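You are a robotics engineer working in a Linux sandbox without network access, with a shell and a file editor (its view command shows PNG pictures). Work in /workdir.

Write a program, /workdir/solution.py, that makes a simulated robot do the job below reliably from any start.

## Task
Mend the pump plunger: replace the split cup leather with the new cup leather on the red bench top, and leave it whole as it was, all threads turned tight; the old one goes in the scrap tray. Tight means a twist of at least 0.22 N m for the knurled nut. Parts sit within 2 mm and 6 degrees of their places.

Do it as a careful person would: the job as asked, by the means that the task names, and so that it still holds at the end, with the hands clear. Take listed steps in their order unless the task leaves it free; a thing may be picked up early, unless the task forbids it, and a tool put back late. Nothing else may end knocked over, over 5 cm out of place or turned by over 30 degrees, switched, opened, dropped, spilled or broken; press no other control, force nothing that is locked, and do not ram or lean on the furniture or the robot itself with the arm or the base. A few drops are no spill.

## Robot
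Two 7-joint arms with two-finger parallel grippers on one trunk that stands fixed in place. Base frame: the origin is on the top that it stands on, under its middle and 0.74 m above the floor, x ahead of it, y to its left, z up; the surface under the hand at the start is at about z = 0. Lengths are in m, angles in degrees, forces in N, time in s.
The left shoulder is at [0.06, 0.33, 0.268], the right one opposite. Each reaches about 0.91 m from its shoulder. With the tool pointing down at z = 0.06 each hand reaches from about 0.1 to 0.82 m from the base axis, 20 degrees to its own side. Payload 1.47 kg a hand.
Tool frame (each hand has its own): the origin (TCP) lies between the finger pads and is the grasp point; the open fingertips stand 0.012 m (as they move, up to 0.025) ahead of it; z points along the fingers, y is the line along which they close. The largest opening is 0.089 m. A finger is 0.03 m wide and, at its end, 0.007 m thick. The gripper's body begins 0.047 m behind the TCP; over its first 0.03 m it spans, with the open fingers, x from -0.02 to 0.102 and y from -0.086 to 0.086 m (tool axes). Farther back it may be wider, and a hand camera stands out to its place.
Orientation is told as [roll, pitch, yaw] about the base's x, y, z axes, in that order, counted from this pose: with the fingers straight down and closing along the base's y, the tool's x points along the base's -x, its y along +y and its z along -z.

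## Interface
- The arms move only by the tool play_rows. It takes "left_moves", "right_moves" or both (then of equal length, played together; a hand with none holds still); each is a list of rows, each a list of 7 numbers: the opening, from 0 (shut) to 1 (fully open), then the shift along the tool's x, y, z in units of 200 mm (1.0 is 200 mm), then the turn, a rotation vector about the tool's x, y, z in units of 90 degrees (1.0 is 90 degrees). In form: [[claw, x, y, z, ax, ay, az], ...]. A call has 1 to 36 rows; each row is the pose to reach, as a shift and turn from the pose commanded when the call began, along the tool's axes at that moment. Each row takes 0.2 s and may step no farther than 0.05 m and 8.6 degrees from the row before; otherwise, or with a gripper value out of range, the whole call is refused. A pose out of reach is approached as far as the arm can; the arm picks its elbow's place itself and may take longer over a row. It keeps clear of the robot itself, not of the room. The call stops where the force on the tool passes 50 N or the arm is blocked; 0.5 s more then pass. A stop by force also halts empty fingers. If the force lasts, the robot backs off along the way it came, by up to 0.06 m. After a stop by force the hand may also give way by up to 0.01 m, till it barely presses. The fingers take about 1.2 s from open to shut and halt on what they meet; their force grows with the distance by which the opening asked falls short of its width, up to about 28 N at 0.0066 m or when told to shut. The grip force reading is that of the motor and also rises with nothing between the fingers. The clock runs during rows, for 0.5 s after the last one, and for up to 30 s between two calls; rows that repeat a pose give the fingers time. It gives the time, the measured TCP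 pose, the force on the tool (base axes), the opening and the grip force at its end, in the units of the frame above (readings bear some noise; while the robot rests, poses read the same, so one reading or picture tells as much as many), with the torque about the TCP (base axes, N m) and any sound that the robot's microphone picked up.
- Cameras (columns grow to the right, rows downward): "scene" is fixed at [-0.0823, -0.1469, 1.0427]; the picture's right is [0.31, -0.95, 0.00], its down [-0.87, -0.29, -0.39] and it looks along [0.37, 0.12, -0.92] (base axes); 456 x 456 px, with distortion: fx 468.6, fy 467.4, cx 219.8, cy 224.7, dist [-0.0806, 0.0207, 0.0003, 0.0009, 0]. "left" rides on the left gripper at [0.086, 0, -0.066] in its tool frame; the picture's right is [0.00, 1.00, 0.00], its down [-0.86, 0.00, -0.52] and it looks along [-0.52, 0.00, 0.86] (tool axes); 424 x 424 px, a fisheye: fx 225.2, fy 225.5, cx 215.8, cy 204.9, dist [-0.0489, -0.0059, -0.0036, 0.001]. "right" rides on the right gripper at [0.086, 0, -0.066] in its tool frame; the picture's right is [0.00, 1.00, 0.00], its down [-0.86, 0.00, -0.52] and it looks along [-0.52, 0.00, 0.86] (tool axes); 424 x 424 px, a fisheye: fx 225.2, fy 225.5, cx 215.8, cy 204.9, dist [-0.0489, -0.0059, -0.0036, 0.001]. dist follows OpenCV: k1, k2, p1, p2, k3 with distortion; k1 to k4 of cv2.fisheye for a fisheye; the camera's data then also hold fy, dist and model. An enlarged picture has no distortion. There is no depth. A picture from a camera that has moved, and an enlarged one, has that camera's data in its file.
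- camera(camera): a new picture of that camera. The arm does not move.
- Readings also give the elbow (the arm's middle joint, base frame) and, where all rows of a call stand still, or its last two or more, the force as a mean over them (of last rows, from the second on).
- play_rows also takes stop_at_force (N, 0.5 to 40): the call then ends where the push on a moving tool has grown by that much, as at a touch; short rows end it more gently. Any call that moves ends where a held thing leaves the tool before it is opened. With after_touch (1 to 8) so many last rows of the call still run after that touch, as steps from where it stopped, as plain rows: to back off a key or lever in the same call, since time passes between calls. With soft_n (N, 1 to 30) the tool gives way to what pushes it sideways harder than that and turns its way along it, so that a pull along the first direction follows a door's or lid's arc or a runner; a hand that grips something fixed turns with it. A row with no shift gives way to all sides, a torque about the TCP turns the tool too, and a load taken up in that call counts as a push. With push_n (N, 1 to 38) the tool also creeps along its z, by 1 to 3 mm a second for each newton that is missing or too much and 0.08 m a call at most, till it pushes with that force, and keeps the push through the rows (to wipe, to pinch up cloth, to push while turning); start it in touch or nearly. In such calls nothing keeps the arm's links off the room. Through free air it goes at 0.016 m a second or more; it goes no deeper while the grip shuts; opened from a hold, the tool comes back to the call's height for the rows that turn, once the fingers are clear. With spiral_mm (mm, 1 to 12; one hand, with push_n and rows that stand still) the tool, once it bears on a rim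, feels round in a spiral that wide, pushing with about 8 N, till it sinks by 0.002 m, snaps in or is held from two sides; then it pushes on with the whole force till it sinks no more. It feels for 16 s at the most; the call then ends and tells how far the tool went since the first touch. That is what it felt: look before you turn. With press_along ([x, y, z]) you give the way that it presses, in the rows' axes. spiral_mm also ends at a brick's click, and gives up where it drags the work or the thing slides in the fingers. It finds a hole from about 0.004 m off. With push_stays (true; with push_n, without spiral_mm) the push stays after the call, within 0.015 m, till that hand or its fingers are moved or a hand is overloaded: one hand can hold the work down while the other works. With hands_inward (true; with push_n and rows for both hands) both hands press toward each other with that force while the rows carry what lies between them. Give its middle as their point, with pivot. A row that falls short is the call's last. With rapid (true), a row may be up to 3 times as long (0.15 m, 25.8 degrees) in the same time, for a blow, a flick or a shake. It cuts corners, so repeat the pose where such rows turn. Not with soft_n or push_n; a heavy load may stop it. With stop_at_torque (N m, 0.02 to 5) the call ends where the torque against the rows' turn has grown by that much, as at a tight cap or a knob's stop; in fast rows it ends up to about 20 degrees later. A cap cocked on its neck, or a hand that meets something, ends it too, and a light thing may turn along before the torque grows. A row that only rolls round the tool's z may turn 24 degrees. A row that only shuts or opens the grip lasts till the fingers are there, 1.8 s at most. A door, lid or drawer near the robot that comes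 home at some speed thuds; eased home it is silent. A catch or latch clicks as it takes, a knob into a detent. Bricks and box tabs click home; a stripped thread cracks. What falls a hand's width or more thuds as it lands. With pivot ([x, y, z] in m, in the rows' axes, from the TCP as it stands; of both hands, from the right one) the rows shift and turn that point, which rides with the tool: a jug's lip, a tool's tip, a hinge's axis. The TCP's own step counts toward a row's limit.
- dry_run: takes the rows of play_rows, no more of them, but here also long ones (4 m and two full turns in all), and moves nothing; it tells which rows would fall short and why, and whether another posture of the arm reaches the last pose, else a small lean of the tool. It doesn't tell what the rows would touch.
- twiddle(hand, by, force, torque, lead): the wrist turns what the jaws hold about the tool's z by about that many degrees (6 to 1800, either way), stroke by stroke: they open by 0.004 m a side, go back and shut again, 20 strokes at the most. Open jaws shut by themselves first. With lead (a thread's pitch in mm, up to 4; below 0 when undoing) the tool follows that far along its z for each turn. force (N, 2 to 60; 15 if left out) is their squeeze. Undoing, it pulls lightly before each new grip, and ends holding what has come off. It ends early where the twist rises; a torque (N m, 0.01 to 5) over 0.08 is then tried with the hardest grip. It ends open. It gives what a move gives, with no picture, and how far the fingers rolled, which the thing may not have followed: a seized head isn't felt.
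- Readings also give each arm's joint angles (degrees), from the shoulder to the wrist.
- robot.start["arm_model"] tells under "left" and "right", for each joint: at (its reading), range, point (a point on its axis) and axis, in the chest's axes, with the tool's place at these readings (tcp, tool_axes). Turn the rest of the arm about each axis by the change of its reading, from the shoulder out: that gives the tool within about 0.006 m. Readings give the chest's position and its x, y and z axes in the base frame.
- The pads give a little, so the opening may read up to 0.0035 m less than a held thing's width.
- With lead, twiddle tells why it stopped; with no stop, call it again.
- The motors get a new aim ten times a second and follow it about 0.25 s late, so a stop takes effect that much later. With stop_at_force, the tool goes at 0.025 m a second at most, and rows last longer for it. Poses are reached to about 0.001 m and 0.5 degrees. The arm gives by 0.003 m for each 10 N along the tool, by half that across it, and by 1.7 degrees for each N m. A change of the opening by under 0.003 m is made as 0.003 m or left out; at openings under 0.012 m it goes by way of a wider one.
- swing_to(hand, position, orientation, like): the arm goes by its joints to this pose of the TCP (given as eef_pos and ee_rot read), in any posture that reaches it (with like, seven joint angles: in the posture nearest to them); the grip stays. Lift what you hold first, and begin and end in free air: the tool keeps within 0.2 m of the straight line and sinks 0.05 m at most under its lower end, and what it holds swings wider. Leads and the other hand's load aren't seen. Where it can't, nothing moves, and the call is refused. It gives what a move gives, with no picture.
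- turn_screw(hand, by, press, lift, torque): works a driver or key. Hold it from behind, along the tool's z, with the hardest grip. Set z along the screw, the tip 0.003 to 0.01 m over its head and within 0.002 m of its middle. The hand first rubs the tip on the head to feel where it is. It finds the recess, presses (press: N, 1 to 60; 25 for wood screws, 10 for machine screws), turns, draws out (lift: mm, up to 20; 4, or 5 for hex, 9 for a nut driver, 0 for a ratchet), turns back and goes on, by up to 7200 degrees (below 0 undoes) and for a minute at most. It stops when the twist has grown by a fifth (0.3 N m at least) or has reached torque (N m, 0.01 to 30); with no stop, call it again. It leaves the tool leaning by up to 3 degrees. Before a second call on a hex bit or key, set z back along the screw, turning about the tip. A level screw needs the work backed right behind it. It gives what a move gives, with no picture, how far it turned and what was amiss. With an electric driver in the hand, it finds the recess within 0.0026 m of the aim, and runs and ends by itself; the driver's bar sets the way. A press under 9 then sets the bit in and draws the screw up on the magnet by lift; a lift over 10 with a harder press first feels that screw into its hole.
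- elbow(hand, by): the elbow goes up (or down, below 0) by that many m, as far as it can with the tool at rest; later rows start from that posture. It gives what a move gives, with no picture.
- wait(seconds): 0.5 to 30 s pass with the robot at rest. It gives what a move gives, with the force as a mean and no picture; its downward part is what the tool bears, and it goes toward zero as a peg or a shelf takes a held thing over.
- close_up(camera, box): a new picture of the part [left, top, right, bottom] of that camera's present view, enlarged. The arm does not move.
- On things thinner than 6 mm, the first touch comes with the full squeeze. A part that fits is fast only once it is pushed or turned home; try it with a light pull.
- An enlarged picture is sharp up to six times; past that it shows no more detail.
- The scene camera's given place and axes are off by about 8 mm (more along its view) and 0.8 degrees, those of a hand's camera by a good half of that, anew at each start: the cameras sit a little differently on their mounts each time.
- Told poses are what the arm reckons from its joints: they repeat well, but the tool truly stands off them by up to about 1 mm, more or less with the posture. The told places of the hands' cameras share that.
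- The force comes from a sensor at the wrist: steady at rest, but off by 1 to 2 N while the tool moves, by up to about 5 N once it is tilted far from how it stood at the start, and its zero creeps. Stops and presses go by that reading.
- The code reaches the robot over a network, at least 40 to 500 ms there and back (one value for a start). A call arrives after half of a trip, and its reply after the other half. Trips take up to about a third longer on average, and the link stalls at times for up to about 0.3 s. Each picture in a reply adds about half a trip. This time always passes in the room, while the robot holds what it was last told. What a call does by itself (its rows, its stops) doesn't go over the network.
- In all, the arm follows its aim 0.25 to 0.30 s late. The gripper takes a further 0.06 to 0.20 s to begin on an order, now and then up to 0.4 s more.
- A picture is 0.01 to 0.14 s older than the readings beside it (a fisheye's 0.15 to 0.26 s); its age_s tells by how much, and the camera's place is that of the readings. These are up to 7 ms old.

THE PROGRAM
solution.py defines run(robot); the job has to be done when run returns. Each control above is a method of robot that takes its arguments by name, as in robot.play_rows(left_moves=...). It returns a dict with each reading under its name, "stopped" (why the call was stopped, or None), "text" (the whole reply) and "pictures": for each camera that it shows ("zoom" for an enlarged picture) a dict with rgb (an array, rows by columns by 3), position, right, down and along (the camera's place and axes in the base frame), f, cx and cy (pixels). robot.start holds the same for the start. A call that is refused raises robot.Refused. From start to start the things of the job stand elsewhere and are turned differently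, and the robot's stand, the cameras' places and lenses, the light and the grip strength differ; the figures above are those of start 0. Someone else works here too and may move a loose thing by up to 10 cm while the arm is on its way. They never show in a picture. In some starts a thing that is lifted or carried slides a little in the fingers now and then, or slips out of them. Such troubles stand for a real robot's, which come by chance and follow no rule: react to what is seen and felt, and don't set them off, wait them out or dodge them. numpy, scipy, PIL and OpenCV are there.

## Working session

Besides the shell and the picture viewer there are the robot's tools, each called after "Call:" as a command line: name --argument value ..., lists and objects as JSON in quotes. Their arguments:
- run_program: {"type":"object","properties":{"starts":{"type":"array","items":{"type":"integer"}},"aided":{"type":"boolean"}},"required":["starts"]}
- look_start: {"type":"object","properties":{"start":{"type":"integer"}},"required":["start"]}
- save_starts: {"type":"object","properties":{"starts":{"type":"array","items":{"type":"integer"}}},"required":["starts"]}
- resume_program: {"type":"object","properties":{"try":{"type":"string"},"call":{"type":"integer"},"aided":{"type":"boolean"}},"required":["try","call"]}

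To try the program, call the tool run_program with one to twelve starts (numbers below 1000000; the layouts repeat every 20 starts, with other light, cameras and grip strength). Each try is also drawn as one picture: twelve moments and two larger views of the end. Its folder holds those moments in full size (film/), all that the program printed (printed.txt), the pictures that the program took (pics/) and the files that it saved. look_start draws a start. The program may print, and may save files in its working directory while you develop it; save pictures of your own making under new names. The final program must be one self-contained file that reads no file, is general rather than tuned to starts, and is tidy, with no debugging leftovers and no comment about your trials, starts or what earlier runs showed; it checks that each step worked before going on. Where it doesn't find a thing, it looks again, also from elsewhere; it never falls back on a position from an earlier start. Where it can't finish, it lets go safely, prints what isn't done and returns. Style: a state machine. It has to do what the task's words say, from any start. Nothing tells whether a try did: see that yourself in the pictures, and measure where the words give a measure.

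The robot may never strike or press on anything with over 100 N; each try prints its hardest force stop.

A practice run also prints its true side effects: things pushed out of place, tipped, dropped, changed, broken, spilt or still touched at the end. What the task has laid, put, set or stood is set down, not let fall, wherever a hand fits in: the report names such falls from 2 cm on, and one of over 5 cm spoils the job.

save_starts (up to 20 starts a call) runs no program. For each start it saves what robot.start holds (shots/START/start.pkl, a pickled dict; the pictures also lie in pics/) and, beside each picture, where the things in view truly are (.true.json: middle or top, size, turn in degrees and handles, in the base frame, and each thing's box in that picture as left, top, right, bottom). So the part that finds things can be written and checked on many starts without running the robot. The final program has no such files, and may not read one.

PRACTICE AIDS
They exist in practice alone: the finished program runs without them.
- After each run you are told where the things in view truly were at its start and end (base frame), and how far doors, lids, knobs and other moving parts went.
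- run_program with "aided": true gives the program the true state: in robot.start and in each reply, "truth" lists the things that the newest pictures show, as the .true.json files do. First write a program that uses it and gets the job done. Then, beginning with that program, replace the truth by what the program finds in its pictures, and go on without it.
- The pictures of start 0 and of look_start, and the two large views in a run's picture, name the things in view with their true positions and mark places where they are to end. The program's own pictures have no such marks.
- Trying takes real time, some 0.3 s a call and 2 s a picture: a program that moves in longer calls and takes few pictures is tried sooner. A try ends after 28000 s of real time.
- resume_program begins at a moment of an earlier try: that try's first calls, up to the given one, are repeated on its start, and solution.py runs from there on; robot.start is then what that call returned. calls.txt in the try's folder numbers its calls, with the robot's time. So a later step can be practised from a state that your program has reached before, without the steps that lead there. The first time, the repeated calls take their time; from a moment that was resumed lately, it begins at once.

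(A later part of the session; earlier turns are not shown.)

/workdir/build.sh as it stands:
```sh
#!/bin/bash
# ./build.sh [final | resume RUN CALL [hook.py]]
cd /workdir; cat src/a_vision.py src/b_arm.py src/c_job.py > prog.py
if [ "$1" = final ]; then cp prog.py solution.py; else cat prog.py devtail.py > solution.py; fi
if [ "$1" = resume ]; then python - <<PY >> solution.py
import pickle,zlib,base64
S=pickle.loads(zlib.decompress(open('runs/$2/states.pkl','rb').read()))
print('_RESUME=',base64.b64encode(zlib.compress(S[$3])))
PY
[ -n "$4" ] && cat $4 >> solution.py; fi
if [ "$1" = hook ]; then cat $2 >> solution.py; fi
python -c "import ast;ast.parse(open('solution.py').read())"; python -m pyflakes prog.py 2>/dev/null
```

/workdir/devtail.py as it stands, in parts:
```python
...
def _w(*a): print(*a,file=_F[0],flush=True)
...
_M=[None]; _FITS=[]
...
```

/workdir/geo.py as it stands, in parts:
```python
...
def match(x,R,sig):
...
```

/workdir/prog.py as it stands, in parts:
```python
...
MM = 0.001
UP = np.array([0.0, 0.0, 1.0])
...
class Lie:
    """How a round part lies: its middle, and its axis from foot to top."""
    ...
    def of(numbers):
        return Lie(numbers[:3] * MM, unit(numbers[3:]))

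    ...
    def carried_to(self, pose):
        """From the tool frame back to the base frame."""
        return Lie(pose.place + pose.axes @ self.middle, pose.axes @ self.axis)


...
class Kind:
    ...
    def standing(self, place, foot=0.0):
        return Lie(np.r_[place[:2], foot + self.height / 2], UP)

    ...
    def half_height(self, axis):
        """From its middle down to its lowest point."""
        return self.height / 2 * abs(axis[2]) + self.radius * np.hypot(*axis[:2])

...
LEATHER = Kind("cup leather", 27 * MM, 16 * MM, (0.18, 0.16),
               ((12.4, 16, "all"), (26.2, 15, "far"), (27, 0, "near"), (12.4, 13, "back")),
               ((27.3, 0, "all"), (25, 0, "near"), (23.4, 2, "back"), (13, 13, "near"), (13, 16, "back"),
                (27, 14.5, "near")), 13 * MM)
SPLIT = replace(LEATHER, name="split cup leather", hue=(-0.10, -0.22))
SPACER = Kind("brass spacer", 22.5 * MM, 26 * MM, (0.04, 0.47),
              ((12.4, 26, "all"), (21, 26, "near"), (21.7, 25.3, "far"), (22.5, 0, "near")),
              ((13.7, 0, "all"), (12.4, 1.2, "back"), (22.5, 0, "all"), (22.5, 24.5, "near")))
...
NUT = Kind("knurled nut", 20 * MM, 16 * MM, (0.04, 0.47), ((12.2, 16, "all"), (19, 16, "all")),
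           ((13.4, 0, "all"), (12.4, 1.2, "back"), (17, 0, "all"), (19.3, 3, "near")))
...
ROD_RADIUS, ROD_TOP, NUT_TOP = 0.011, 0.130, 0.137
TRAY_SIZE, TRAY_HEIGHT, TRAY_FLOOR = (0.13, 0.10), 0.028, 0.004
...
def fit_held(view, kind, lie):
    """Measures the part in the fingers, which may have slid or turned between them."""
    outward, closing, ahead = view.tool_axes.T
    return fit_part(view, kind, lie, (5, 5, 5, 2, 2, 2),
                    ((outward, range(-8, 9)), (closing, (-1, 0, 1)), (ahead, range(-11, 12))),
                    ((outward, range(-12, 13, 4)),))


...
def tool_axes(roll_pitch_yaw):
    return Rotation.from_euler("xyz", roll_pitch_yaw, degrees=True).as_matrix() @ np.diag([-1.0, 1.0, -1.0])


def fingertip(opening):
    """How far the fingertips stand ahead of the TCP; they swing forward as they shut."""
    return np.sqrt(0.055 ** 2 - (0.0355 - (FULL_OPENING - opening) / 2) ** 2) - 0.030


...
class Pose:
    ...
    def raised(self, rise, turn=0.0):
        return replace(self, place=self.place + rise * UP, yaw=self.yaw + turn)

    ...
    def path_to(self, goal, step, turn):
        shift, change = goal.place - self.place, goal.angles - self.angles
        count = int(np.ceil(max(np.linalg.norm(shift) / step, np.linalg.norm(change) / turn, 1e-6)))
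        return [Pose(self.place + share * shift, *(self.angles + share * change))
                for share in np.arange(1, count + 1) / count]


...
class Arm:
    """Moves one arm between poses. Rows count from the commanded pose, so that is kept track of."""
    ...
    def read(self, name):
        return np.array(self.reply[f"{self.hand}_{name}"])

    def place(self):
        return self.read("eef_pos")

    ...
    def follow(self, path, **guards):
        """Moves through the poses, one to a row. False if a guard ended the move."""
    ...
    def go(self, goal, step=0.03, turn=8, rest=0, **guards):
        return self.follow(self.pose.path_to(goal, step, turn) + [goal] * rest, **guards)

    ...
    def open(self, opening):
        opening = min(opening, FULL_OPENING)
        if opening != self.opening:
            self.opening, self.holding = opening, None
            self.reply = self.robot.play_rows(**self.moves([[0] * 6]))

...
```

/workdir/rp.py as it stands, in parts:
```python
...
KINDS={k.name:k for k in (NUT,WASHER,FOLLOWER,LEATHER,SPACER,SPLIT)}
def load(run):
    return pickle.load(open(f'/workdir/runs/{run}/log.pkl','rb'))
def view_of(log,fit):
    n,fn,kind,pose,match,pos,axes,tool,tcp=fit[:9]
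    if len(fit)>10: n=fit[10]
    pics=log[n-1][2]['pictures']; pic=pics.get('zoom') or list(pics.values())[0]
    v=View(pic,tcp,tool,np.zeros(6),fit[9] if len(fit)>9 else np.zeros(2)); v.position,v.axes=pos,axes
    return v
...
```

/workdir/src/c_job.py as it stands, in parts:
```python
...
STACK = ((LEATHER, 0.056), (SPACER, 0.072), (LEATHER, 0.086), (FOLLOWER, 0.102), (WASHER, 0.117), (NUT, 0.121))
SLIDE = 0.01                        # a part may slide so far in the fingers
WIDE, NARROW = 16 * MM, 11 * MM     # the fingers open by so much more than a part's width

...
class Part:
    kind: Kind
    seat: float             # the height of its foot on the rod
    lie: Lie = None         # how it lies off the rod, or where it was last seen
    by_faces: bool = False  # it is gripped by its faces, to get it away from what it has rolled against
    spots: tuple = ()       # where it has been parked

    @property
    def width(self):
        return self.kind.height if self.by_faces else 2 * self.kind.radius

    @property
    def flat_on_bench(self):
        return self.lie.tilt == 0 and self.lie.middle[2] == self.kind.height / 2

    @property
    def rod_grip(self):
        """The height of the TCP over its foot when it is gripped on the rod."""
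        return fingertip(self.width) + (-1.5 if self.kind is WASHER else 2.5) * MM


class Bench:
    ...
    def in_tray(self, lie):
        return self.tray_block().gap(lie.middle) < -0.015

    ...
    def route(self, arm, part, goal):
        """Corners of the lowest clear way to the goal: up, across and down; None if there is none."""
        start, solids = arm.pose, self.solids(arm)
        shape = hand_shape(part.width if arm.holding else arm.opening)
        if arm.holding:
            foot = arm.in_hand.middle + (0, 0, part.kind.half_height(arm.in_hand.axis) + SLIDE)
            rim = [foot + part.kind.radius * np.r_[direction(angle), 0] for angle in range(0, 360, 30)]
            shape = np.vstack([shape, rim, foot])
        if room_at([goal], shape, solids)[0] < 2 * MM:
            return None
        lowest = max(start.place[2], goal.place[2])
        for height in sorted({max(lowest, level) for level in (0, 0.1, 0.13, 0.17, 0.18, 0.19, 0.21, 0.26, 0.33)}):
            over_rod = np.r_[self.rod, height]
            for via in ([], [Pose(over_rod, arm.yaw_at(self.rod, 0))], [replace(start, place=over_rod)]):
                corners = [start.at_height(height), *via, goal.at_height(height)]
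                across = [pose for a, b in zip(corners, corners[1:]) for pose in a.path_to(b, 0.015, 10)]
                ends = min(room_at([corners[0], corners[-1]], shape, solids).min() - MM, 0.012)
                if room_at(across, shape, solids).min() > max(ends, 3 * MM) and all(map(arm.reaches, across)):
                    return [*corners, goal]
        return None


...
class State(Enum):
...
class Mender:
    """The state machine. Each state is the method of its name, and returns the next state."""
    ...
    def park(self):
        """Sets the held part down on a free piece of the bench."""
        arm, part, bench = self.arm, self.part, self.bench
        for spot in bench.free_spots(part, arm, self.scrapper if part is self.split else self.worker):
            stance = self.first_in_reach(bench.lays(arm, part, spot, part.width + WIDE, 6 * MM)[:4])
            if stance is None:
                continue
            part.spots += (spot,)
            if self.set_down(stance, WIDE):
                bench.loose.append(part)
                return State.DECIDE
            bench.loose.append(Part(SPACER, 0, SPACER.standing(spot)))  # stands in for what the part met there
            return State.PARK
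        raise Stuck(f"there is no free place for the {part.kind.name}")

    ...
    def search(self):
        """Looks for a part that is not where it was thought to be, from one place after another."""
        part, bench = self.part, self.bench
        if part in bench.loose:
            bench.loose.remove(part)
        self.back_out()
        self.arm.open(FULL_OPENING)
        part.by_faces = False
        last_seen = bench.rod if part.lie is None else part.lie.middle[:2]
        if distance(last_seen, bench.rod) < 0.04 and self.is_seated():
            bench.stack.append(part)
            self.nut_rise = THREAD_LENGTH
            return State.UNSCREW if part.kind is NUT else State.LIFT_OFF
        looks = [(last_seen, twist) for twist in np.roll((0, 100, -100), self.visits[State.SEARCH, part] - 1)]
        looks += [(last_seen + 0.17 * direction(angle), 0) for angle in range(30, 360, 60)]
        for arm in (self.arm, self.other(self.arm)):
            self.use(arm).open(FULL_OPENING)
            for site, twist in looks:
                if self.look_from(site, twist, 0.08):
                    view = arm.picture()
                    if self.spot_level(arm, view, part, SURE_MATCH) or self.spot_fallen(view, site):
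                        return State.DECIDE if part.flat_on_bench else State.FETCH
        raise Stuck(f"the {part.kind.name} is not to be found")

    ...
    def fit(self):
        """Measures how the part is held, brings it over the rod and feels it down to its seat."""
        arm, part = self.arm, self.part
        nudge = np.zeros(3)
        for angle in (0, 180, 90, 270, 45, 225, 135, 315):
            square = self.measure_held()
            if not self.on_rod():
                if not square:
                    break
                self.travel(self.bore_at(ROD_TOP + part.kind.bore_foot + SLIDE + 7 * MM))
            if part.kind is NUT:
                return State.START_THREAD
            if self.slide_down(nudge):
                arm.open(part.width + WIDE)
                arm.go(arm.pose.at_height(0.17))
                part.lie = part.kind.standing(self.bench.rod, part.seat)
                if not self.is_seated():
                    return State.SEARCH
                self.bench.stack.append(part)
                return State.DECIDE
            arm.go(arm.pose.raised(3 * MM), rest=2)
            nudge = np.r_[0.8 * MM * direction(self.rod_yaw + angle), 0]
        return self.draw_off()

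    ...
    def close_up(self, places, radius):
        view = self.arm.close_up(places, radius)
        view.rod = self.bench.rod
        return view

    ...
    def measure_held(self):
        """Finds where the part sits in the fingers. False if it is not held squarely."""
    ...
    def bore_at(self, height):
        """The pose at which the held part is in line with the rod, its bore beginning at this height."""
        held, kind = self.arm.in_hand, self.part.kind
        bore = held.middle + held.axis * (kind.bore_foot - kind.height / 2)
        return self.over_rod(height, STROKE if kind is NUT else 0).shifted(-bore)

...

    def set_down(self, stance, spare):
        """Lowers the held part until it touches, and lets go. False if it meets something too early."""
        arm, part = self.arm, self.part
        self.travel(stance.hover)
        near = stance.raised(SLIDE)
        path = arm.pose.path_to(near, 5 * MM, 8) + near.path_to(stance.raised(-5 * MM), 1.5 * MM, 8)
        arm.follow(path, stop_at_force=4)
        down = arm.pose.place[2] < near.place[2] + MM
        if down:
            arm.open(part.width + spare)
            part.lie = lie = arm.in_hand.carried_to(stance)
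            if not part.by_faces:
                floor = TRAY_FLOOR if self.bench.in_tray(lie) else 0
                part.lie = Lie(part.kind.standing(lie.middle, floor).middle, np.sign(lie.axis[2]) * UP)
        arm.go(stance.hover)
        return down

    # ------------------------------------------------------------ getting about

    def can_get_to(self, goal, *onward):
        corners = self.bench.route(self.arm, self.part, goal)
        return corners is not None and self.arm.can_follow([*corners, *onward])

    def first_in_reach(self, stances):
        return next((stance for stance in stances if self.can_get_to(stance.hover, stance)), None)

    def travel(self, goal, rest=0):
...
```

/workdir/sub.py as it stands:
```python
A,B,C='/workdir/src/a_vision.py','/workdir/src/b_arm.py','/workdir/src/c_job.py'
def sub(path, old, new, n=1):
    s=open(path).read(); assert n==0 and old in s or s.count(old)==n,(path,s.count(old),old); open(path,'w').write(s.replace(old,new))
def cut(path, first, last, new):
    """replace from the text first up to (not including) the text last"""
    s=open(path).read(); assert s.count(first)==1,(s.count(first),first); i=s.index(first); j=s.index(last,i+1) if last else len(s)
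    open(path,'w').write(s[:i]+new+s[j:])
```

```bash
cd /workdir/runs/035_start70117 && ls . pics | head -60; wc -l calls.txt; sed -n 145,215p calls.txt | cut -c1-250
```

```text
.:
calls.txt
film
film.png
pics
printed.txt
solution.py

pics:
000_left.json
000_left.png
000_right.json
000_right.png
000_scene.json
000_scene.png
006_left.json
006_left.png
007_right.json
007_right.png
008_zoom.json
008_zoom.png
016_zoom.json
016_zoom.png
021_zoom.json
021_zoom.png
026_zoom.json
026_zoom.png
031_zoom.json
031_zoom.png
036_zoom.json
036_zoom.png
040_zoom.json
040_zoom.png
045_zoom.json
045_zoom.png
053_zoom.json
053_zoom.png
057_zoom.json
057_zoom.png
061_zoom.json
061_zoom.png
065_zoom.json
065_zoom.png
068_zoom.json
068_zoom.png
072_zoom.json
072_zoom.png
076_zoom.json
076_zoom.png
078_right.json
078_right.png
213 calls.txt
145 266.5 s play_rows
146 270.8 s play_rows
147 272.2 s play_rows
148 273.4 s play_rows
149 275.0 s play_rows
150 278.4 s play_rows
151 282.1 s play_rows
152 284.3 s play_rows
153 287.4 s play_rows
154 288.1 s dry_run
155 292.2 s play_rows
156 295.0 s play_rows
157 296.2 s play_rows
158 296.9 s dry_run
159 302.8 s play_rows
160 303.9 s elbow
161 306.7 s play_rows
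162 307.9 s play_rows
163 308.6 s dry_run
164 314.9 s play_rows
165 317.8 s play_rows
166 319.0 s play_rows
167 319.6 s dry_run
168 319.8 s dry_run
169 320.1 s dry_run
170 325.5 s play_rows
171 326.6 s elbow
172 330.0 s play_rows
173 331.2 s play_rows
174 331.9 s dry_run
175 338.4 s play_rows
176 339.8 s elbow
177 342.9 s play_rows
178 344.1 s play_rows
179 344.6 s dry_run
180 349.9 s play_rows
181 351.1 s elbow
182 353.9 s play_rows
183 355.1 s play_rows
184 355.6 s dry_run
185 358.4 s play_rows
186 361.4 s play_rows
187 362.6 s play_rows
188 363.1 s dry_run
189 368.3 s play_rows
190 369.4 s elbow
191 372.3 s play_rows
192 373.5 s play_rows
193 373.9 s dry_run
194 377.9 s play_rows
195 380.9 s play_rows
196 382.1 s play_rows
197 382.6 s dry_run
198 386.1 s play_rows
199 389.0 s play_rows
200 390.2 s play_rows
201 390.7 s dry_run
202 393.1 s play_rows
203 395.8 s play_rows
204 397.0 s play_rows
205 398.6 s dry_run
206 407.7 s play_rows
207 408.9 s play_rows
208 412.0 s play_rows
209 413.2 s play_rows
210 417.4 s play_rows
211 419.3 s play_rows
212 423.1 s play_rows
213 428.1 s play_rows
```

View /workdir/runs/035_start70117/film.png

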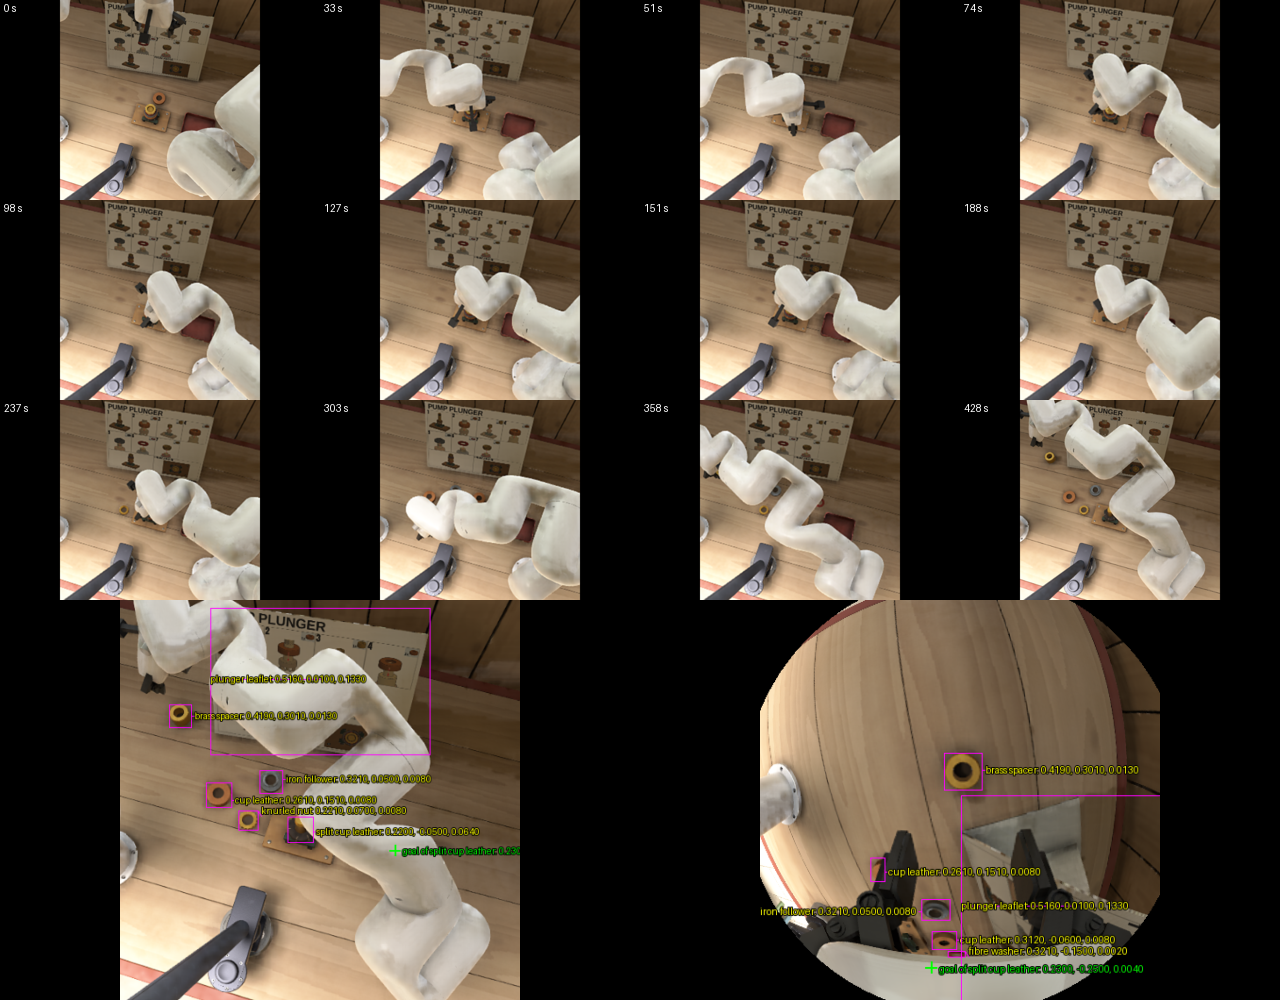

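```bash
cd /workdir && ./build.sh
```

```text
(no output)
```

Call:
run_program --starts '[70117]' --aided true

```text
start 70117: the program ran to its end; ended at 683 s after 357 calls; force stops 0; side effects: none; picture: runs/036_start70117/film.png
truly, at the start (base frame, m): cup leather middle [0.312, -0.06, 0.008], turned -161.0 degrees; brass spacer middle [0.22, -0.05, 0.085], turned -90.0 degrees; cup leather middle [0.22, -0.05, 0.094], turned -90.0 degrees; iron follower middle [0.22, -0.05, 0.109], turned -90.0 degrees; fibre washer middle [0.22, -0.05, 0.119], turned -90.0 degrees; knurled nut middle [0.22, -0.05, 0.129], turned -90.0 degrees; split cup leather middle [0.22, -0.05, 0.064], turned -90.0 degrees; plunger scrap top [0.23, -0.25, 0.004], turned -90.0 degrees; plunger leaflet middle [0.516, 0.01, 0.133], turned -84.0 degrees; scrap tray middle [0.23, -0.25, 0.014], turned -90.0 degrees
truly, at the end (base frame, m): cup leather middle [0.22, -0.05, 0.064], turned -98.0 degrees; brass spacer middle [0.22, -0.05, 0.085], turned -88.0 degrees; cup leather middle [0.22, -0.05, 0.094], turned -93.0 degrees; iron follower middle [0.22, -0.05, 0.109], turned -94.0 degrees; fibre washer middle [0.22, -0.049, 0.119], turned -96.0 degrees; knurled nut middle [0.22, -0.05, 0.129], turned 49.0 degrees; split cup leather middle [0.229, -0.252, 0.012], turned -95.0 degrees; plunger scrap top [0.23, -0.25, 0.004], turned -90.0 degrees; scrap tray middle [0.23, -0.25, 0.014], turned -90.0 degrees; plunger leaflet middle [0.516, 0.01, 0.133], turned -84.0 degrees
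SCRAP was hindered: a pose is out of reach
The plunger is mended.
```

```bash
cd /workdir && cat > solution.py <<'EOF'
def run(robot):
    s = robot.start
    print(s['text'][:900])
    r = robot.camera(camera='right')
    print([ (t['name'], t['centre'], t['tilt']) for t in r['truth'] if 'spacer' in t['name']])
    robot.close_up(camera='right', box=[140, 180, 300, 340])
EOF
```

```text
(no output)
```

Call:
resume_program --try "035_start70117" --call 156 --aided true

```text
start 70117: the program ran to its end; ended at 296 s after 2 calls; force stops 0; side effects: plunger spacer is still touched; picture: runs/037_start70117/film.png
truly, at the start (base frame, m): cup leather middle [0.312, -0.06, 0.008], turned -161.0 degrees; brass spacer middle [0.22, -0.05, 0.085], turned -90.0 degrees; cup leather middle [0.22, -0.05, 0.094], turned -90.0 degrees; iron follower middle [0.22, -0.05, 0.109], turned -90.0 degrees; fibre washer middle [0.22, -0.05, 0.119], turned -90.0 degrees; knurled nut middle [0.22, -0.05, 0.129], turned -90.0 degrees; split cup leather middle [0.22, -0.05, 0.064], turned -90.0 degrees; plunger scrap top [0.23, -0.25, 0.004], turned -90.0 degrees; plunger leaflet middle [0.516, 0.01, 0.133], turned -84.0 degrees; scrap tray middle [0.23, -0.25, 0.014], turned -90.0 degrees
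truly, at the end (base frame, m): cup leather middle [0.312, -0.06, 0.008], turned -161.0 degrees; brass spacer middle [0.341, -0.271, 0.013], turned -137.0 degrees; cup leather middle [0.261, 0.151, 0.008], turned -82.0 degrees; iron follower middle [0.321, 0.05, 0.008], turned -84.0 degrees; fibre washer middle [0.321, -0.15, 0.002], turned -146.0 degrees; knurled nut middle [0.221, 0.07, 0.008], turned -4.0 degrees; split cup leather middle [0.22, -0.05, 0.064], turned -90.0 degrees; plunger scrap top [0.23, -0.25, 0.004], turned -90.0 degrees; scrap tray middle [0.23, -0.25, 0.014], turned -90.0 degrees; plunger leaflet middle [0.516, 0.01, 0.133], turned -84.0 degrees
time: 295.0
left_eef_pos: [0.2513, 0.4906, 0.4401]
left_ee_rot: [-0.1, -0.2, -20.1]
left_ft_force: [-0.1, -0.2, 0.4]
left_moment: [0.03, -0.01, 0.01]
left_finger_gap: 0.0887
left_gripper_force: 0.0
left_joint angles: [-42.7, -38.4, 1.3, 114.7, 1.1, 103.7, 118.5]
left_elbow: [-0.0429, 0.2331, 0.5299]
right_eef_pos: [0.3403, -0.2708, 0.0394]
right_ee_rot: [0.0, 0.0, -168.0]
right_ft_force: [0.2, 0.0, -2.0]
right_moment: [0.01, 0.03, 0.01]
right_finger_gap: 0.0444
right_gripper_force: 27.0
right_joint angles: [19.3, -10.7, -8.2, 166.1, -3.7, 24.5, 2.6]
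right_elbow: [0.059, -0.338, 0.566]
right joints allow a turn about the tool's z of: [180.0, -220.0]
chest position: [0.0, 0.0001, 0.2681]
chest axes: [[1.0, 0.0, 0.0], [0.0, 1.0, 0.0], [0.0, 0.0, 1.0]]
stopped in row 10 (right hand): the force on the tool changed by as much as was asked; the commanded pose now lies on the row's line, as far 
[('brass spacer', [0.341, -0.271, 0.013], 0)]
```

```bash
cd /workdir && cp prog.py solution.py; cat slides.py; echo ------; cat t_held.py; echo ------; cat t_state.py; echo -----; cat hooks/drop.py; ls hooks
```

```text
# in-hand offset changes
import pickle,glob,numpy as np,sys
for d in sorted(glob.glob(sys.argv[1])):
    s,L,F=pickle.load(open(d+'/log.pkl','rb'))
    prev={}
    for i,(n,kw,r) in enumerate(L):
        if n!='play_rows' or 'truth' not in r: continue
        h='left' if 'left_moves' in kw else 'right'
        g=r[h+'_finger_gap']; p=np.array(r[h+'_eef_pos'])
        if kw[h+'_moves'][0][0]>0: prev={}; continue
        c=[t for t in r['truth'] if 'centre' in t and np.linalg.norm(np.array(t['centre'])-p)<0.04 and abs({'brass spacer':.045,'cup leather':.054,'split cup leather':.054,'iron follower':.05,'fibre washer':.043,'knurled nut':.039}.get(t['name'],0)-g)<0.0022]
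        if not c: continue
        t=c[0]; o=np.array(t['centre'])-p
        if prev.get('n')==t['name'] and (abs(o[2]-prev['o'][2])>0.0025 or np.hypot(*o[:2])>0.003 or 3<t['tilt']<177): print(d,i+1,t['name'],np.round(prev['o']*1e3,1),np.round(o*1e3,1),t['tilt'],r['time'])
        prev={'n':t['name'],'o':o}
------
from rp import *
for run in sys.argv[1:]:
    start,log,fits=load(run); print(run,[l.strip() for l in open(f'runs/{run}/log.txt') if 'CAL ' in l][-1:])
    for f in fits:
        if f[1]!='fit_held': continue
        r=[x[2] for x in log[:f[0]] if 'time' in x[2]][-1]; h=log[f[0]-1][1]['camera']; p=np.array(r[h+'_eef_pos'])
        print('  ',f[0],f[2][:12].ljust(12),(f[3][:3]-p*1e3)@f[7],f[3][3:],round(f[4],2),r[h+'_finger_gap'],r[h+'_ee_rot'])
------
"""load a saved state offline"""
import pickle,zlib,io,sys,numpy as np
exec(open('/workdir/prog.py').read())
np.set_printoptions(precision=3,suppress=True,linewidth=200)
class U(pickle.Unpickler):
    def persistent_load(s,p): return None if p=='robot' else globals()[p[1:]]
def state(run,n):
    S=pickle.loads(zlib.decompress(open(f'/workdir/runs/{run}/states.pkl','rb').read()))
    name,d=U(io.BytesIO(S[n])).load(); m=Mender.__new__(Mender); m.__dict__.update(d); return name,m
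-----

# ======== hook: deliberate drops near the rod ========
import random as _rd
_D=dict(rng=None,done=set(),state=None,t0=0,truth=None)
def _truth_of(m):
    r=m.arm.robot.play_rows(**m.arm.moves(m.arm.rows([m.arm.pose]*2))) ; m.arm.reply=r
    c=[t for t in (r.get('truth') or []) if t['name']==m.part.kind.name]
    known=[p.lie.middle for p in m.bench.loose if p is not m.part]+[p.kind.standing(m.bench.rod,p.seat).middle for p in m.bench.stack]
    c=[t for t in c if all(np.linalg.norm(np.array(t['centre'])-k)>0.02 for k in known)]
    return c[0] if c else None
_step0=Mender.step
def _step1(self,state):
    if _D['rng'] is None: _D['rng']=_rd.Random(int(abs(sum(self.robot.start['left_eef_pos'])+7*sum(self.robot.start['right_eef_pos']))*1e5))
    _D['state']=state
    if DROP_ONLY_DISASSEMBLY and self.scrapped: return State.DONE
    try: return _step0(self,state)
    except _GiveUp:
        _w('GIVEUP'); print('GAVE UP on',self.part.kind.name,_D['truth'] and (_D['truth']['centre'],_D['truth']['tilt']))
        t=_D['truth']; _D['t0']=0
        if t is None or distance(t['centre'],self.bench.rod)<0.06 or self.arm.holding: return State.DONE
        self.back_out(); self.part.lie=Lie(np.array(t['centre']),UP)
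        if self.part not in self.bench.loose: self.bench.loose.append(self.part)
        if self.part is self.split: return State.DONE
        return State.DECIDE
Mender.step=_step1
class _GiveUp(Exception): pass
_lf=Mender.look_from
def _lf1(self,*a):
    if _D['t0'] and _D['state'] is State.SEARCH and self.robot.n-_D['t0']>DROP_BUDGET: raise _GiveUp
    return _lf(self,*a)
Mender.look_from=_lf1
_travel=Mender.travel
def _travel1(self,goal,rest=0):
    arm,rng=self.arm,_D['rng']
    if _D['state'] is State.FIT and arm.holding: _travel(self,goal,rest)
    key=(self.part,_D['state'] is State.FIT)
    if arm.holding and _D['state'] in (State.PARK,State.SCRAP,State.FIT) and key not in _D['done'] and distance(arm.pose.place,self.bench.rod)<0.01:
        _D['done'].add(key)
        if rng.random()<DROP_SHARE:
            d=rng.uniform(*DROP_RANGE); way=np.r_[direction(rng.uniform(0,360)),0]
            a=arm.pose.raised(0.02 if not key[1] else 0); b=replace(a,place=a.place+d*way); c=replace(a,place=a.place+(d+0.03)*way)
            arm.go(a,rest=1); arm.go(b,step=0.01,rest=1)
            arm.holding=None; arm.opening=min(self.part.width+0.015,FULL_OPENING)
            arm.follow([b,b.path_to(c,0.016,8)[0],c,c,c,c,c,c] if rng.random()<0.5 else [b]*5+[c]*3)
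            arm.open(FULL_OPENING); arm.go(arm.pose.at_height(0.3),rest=3)
            t=_D['truth']=_truth_of(self); arm.go(c)
            rel=t and np.round((np.array(t['centre'])-np.r_[self.bench.rod,0])*1e3).astype(int).tolist()
            _w('DROP',self.part.kind.name,'d',round(d*1e3),'rel',rel,'T',t and (t['centre'],t['tilt']),'@',self.robot.n)
            print('DROP',self.part.kind.name,rel,t and t['tilt'])
            _D['t0']=self.robot.n
            self.part.lie=self.part.kind.standing(arm.place())
            raise Dropped
    return _travel(self,goal,rest)
Mender.travel=_travel1
DROP_ONLY_DISASSEMBLY=False; DROP_SHARE=0.3; DROP_RANGE=(0.002,0.07); DROP_BUDGET=250
drop.py
flip0.py
reach.py
reach2.py
```

```bash
cd /workdir && cat rp.py; ls runs/033_start50016; cat > slides2.py <<'EOF'
# for every set-down and every held measurement: how far the part had slid
import glob,re,sys,numpy as np
from rp import *
out=[]
for d in sorted(glob.glob('runs/0[23][0-9]_*')):
    run=d.split('/')[1]
    if int(run[:3])<29 or not glob.glob(d+'/log.txt'): continue
    L=open(d+'/log.txt').read().split('\n'); st=None; part=None; nom={}
    for l in L:
        m=re.match(r'([A-Z_]+) (.*) @',l)
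        if m: st,part=m.groups(); continue
        m=re.search(r'FIT held (.*) \[(.*?)\] t (\d+) az \S+ exp \[(.*?)\] m (\S+)',l)
        if m:
            a,b=np.array(eval(m[2])),np.array(eval(m[4])); 
            if np.linalg.norm(a-b)>2.5 or int(m[3])>2: print(run,'held',m[1],np.round(a-b,1),'t',m[3],'m',m[5])
            out.append(1)
        if st in('PARK','SCRAP') and '[4]' in l:
            z=eval(re.search(r'p(\[.*?\])',l)[1])[2]; 
            nom=dict(spacer=.029,leather=.0228,follower=.0235,washer=.023,nut=.0265)
            print(run,'down',st,part,z) if len(sys.argv)>1 else None
print(len(out))
EOF
python slides2.py; python slides2.py x | grep down | awk '{k=$3" "$(NF-1); print k, $NF}' | sort -k1,2 -k3n | awk '{k=$1" "$2; if(k!=p){printf "\n%s:",k; p=k}; c[k]++; printf " %.0f",$3*1000} END{print ""}' | python -c "
import sys,collections
for l in sys.stdin:
    if ':' in l:
        k,v=l.split(':'); print(k,sorted(collections.Counter(map(int,v.split())).items()))"
```

```text
"""offline replay helpers"""
import pickle, numpy as np, sys, cv2
exec(open('/workdir/src/a_vision.py').read())
exec(open('/workdir/src/b_arm.py').read())
from mont import mont
np.set_printoptions(precision=2,suppress=True,linewidth=200)
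KINDS={k.name:k for k in (NUT,WASHER,FOLLOWER,LEATHER,SPACER,SPLIT)}
def load(run):
    return pickle.load(open(f'/workdir/runs/{run}/log.pkl','rb'))
def view_of(log,fit):
    n,fn,kind,pose,match,pos,axes,tool,tcp=fit[:9]
    if len(fit)>10: n=fit[10]
    pics=log[n-1][2]['pictures']; pic=pics.get('zoom') or list(pics.values())[0]
    v=View(pic,tcp,tool,np.zeros(6),fit[9] if len(fit)>9 else np.zeros(2)); v.position,v.axes=pos,axes
    return v
def draw(v,kind,lie,txt='',col=(0,255,0)):
    im=cv2.resize(v.picture['rgb'][:,:,::-1],None,fx=2,fy=2,interpolation=cv2.INTER_CUBIC)
    if im.mean()<70: im=np.clip(im*(90/im.mean()),0,255).astype(np.uint8)
    if lie is not None:
      for u in outline(v,kind.edges(v,lie),lie.numbers)[0]: cv2.circle(im,(int((u[0]+.5)*8-2),int((u[1]+.5)*8-2)),6,col,-1,cv2.LINE_AA,2)
    im=im[::-1,::-1].copy(); cv2.putText(im,txt,(5,40),0,1.1,(0,255,255),2); return im
if __name__=='__main__':
    start,log,fits=load(sys.argv[1]); ns=[int(a) for a in sys.argv[2:]]
    best={}
    for f in fits:
        n=f[10] if len(f)>10 else f[0]
        if (not ns or n in ns) and (n not in best or f[4]>best[n][4]): best[n]=f
    ims=[draw(view_of(log,f),KINDS[f[2]],Lie.of(f[3]),f'{n} {f[2][:8]} {f[4]:.2f}') for n,f in best.items()]
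    mont('tmp/a.png',ims,min(4,len(ims)),420 if len(ims)>2 else 600)
calls.txt
film
film.png
log.pkl
log.txt
pics
printed.txt
solution.py
states.pkl
031_start3121 held cup leather [0.1 0.  6.2] t 1 m 0.84
031_start3250 held cup leather [0.  0.1 3.5] t 0 m 0.8
032_start41094 held knurled nut [-0.3  0.2 -3.1] t 0 m 0.71
033_start50117 held cup leather [-1.  -0.3 -3.5] t 5 m 0.69
483
PARK follower [(25, 39), (26, 18), (27, 2)]
PARK leather [(23, 1), (24, 22), (25, 35), (27, 3), (28, 7), (29, 4), (30, 5), (33, 1), (35, 1)]
PARK nut [(25, 2), (26, 29), (27, 29), (30, 1)]
PARK spacer [(25, 3), (26, 49), (27, 7), (28, 1), (29, 12), (31, 2)]
PARK washer [(23, 2), (24, 53), (25, 4), (26, 1), (27, 1), (28, 1)]
SCRAP leather [(28, 3), (29, 2), (33, 23), (34, 31), (39, 2), (87, 1), (88, 3), (89, 1)]
```

```bash
cd /workdir && cat > tmp/e_slide.py <<'EOF'
from sub import *
sub(A, "(closing, (-1, 0, 1)), (ahead, range(-11, 12))),", "(closing, (-1, 0, 1)), (ahead, range(-11, 23))),")
sub(C, "SLIDE = 0.01                        # a part may slide so far in the fingers\n",
       "SLIDE = 0.01                        # any part may slide so far in the fingers\n")
sub(C, '''    @property
    def flat_on_bench(self):''', '''    @property
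    def slack(self):
        """How far it can slide in the fingers and still be held."""
        return max(self.kind.height - 6 * MM, SLIDE)

    @property
    def flat_on_bench(self):''')
sub(C, "part.kind.half_height(arm.in_hand.axis) + SLIDE)", "part.kind.half_height(arm.in_hand.axis) + part.slack)")
sub(C, "self.bore_at(ROD_TOP + part.kind.bore_foot + SLIDE + 7 * MM)", "self.bore_at(ROD_TOP + part.kind.bore_foot + part.slack + 7 * MM)")
cut(C, "    def set_down(self, stance, spare):", "    # ------------------------------------------------------------ getting about", '''    def set_down(self, stance, spare):
        """Lowers the held part until it touches, and lets go. False if it touches too early: then it has met
        something or slid far, and it is lifted and measured anew."""
        arm, part = self.arm, self.part
        self.travel(stance.hover)
        near = stance.raised(SLIDE)
        path = arm.pose.path_to(near, 5 * MM, 8) + near.path_to(stance.raised(-5 * MM), 1.5 * MM, 8)
        arm.follow(path, stop_at_force=4)
        if arm.pose.place[2] > near.place[2] + MM:
            arm.go(stance.hover, rest=1)
            self.measure_held()
            return False
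        arm.open(part.width + spare)
        part.lie = lie = arm.in_hand.carried_to(stance)
        if not part.by_faces:
            floor = TRAY_FLOOR if self.bench.in_tray(lie) else 0
            part.lie = Lie(part.kind.standing(lie.middle, floor).middle, np.sign(lie.axis[2]) * UP)
        arm.go(stance.hover)
        return True

''')
sub(C, "# stands in for what the part met there", "# stands for what may be in the way")
sub(C, '''                        return State.DECIDE if part.flat_on_bench else State.FETCH
''', '''                        return State.DECIDE if part.flat_on_bench and not bench.in_tray(part.lie) else State.FETCH
''')
EOF
PYTHONPATH=. python tmp/e_slide.py && ./build.sh final && awk 'length>120' solution.py
cat > t_held2.py <<'EOF'
# refit every stored held picture with the expectation moved back by d mm (as if the part had slid by d)
from rp import *
import glob,time
from multiprocessing import Pool
def one(run):
    start,log,fits=load(run); out=[]
    for f in fits:
        if f[1]!='fit_held': continue
        v=view_of(log,f); lie=Lie.of(f[3]); k=KINDS[f[2]]
        for d in (0,14,20):
            t=time.process_time()
            l,m=fit_held(v,k,Lie(lie.middle-d*MM*v.tool_axes[:,2],v.tool_axes[:,2]*-1))
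            out.append((run,f[0],f[2],d,np.linalg.norm(l.middle-lie.middle)*1e3,m,f[4],time.process_time()-t))
    return out
runs=[d.split('/')[1] for d in sorted(glob.glob('runs/03[0-3]_*'))]
with Pool(4) as p: R=sum(p.map(one,runs),[])
for d in (0,14,20):
    e=np.array([r[4] for r in R if r[3]==d]); print(d,len(e),np.percentile(e,[50,90,99,100]).round(2),np.mean([r[7] for r in R]))
for r in R:
    if r[4]>0.8: print(r)
EOF
nproc; OMP_NUM_THREADS=1 timeout 560 python t_held2.py
```

```text
2
0 385 [0.01 0.04 0.14 3.4 ] 0.4942845008597403
14 385 [0.02 0.08 0.25 3.44] 0.4942845008597403
20 385 [0.03 0.12 0.39 3.43] 0.4942845008597403
('031_start3250', 234, 'cup leather', 14, np.float64(0.8448477678367984), 0.566973332610105, 0.8019084803767063, 0.4788991500000037)
('031_start3250', 234, 'cup leather', 20, np.float64(0.8382808869374561), 0.5680742011468796, 0.8019084803767063, 0.4693525520000037)
('033_start50117', 219, 'cup leather', 0, np.float64(3.3950734434712997), 0.6900315427724926, 0.6946453416006249, 0.5245023840000158)
('033_start50117', 219, 'cup leather', 14, np.float64(3.435201898002624), 0.6926550613413309, 0.6946453416006249, 0.45712318799999707)
('033_start50117', 219, 'cup leather', 20, np.float64(3.4344485230321355), 0.6945482637016615, 0.6946453416006249, 0.5358254129999978)
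```

```bash
cd /workdir && cat > hooks/slide.py <<'EOF'

# ======== hook: parts sit much lower in the fingers than believed ========
import random as _rd
_D=dict(rng=None,state=None,d=0,done=set())
_step0=Mender.step
def _step1(self,state):
    if _D['rng'] is None: _D['rng']=_rd.Random(int(abs(sum(self.robot.start['left_eef_pos'])+7*sum(self.robot.start['right_eef_pos']))*1e5))
    _D['state']=state
    return _step0(self,state)
Mender.step=_step1
_shut=Arm.shut_on
def _shut1(self,width):
    m=_M[0]; part=m.part; st=_D['state']; _D['d']=0
    if st in (State.LIFT_OFF,State.FETCH) and part.kind in (SPACER,LEATHER,SPLIT,NUT) and (st,part) not in _D['done'] and not self.pose.lean:
        _D['done'].add((st,part))
        top=(part.seat if st is State.LIFT_OFF else 0)+part.kind.height
        overlap=top-(self.pose.place[2]-fingertip(width))
        d=overlap-(_D['rng'].uniform(4,10) if part.kind is SPACER else _D['rng'].uniform(3,4))*MM
        self.go(self.pose.raised(d)); _w('    SLIDE',part.kind.name,round(d*1e3,1)); print('SLIDE',st.name,part.kind.name,round(d*1e3,1))
        if st is State.FETCH: _D['d']=d
    return _shut(self,width)
Arm.shut_on=_shut1
_mh=Mender.measure_held
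def _mh1(self):
    d,_D['d']=_D['d'],0; arm=self.arm
    def back(): arm.in_hand=Lie(arm.in_hand.middle-(0,0,d),arm.in_hand.axis)
    late=_D['rng'].random()<0.6
    if d and not late: back()
    ok=_mh(self)
    if d and late: back()
    return ok
Mender.measure_held=_mh1
EOF
./build.sh hook hooks/slide.py
```

```text
(no output)
```

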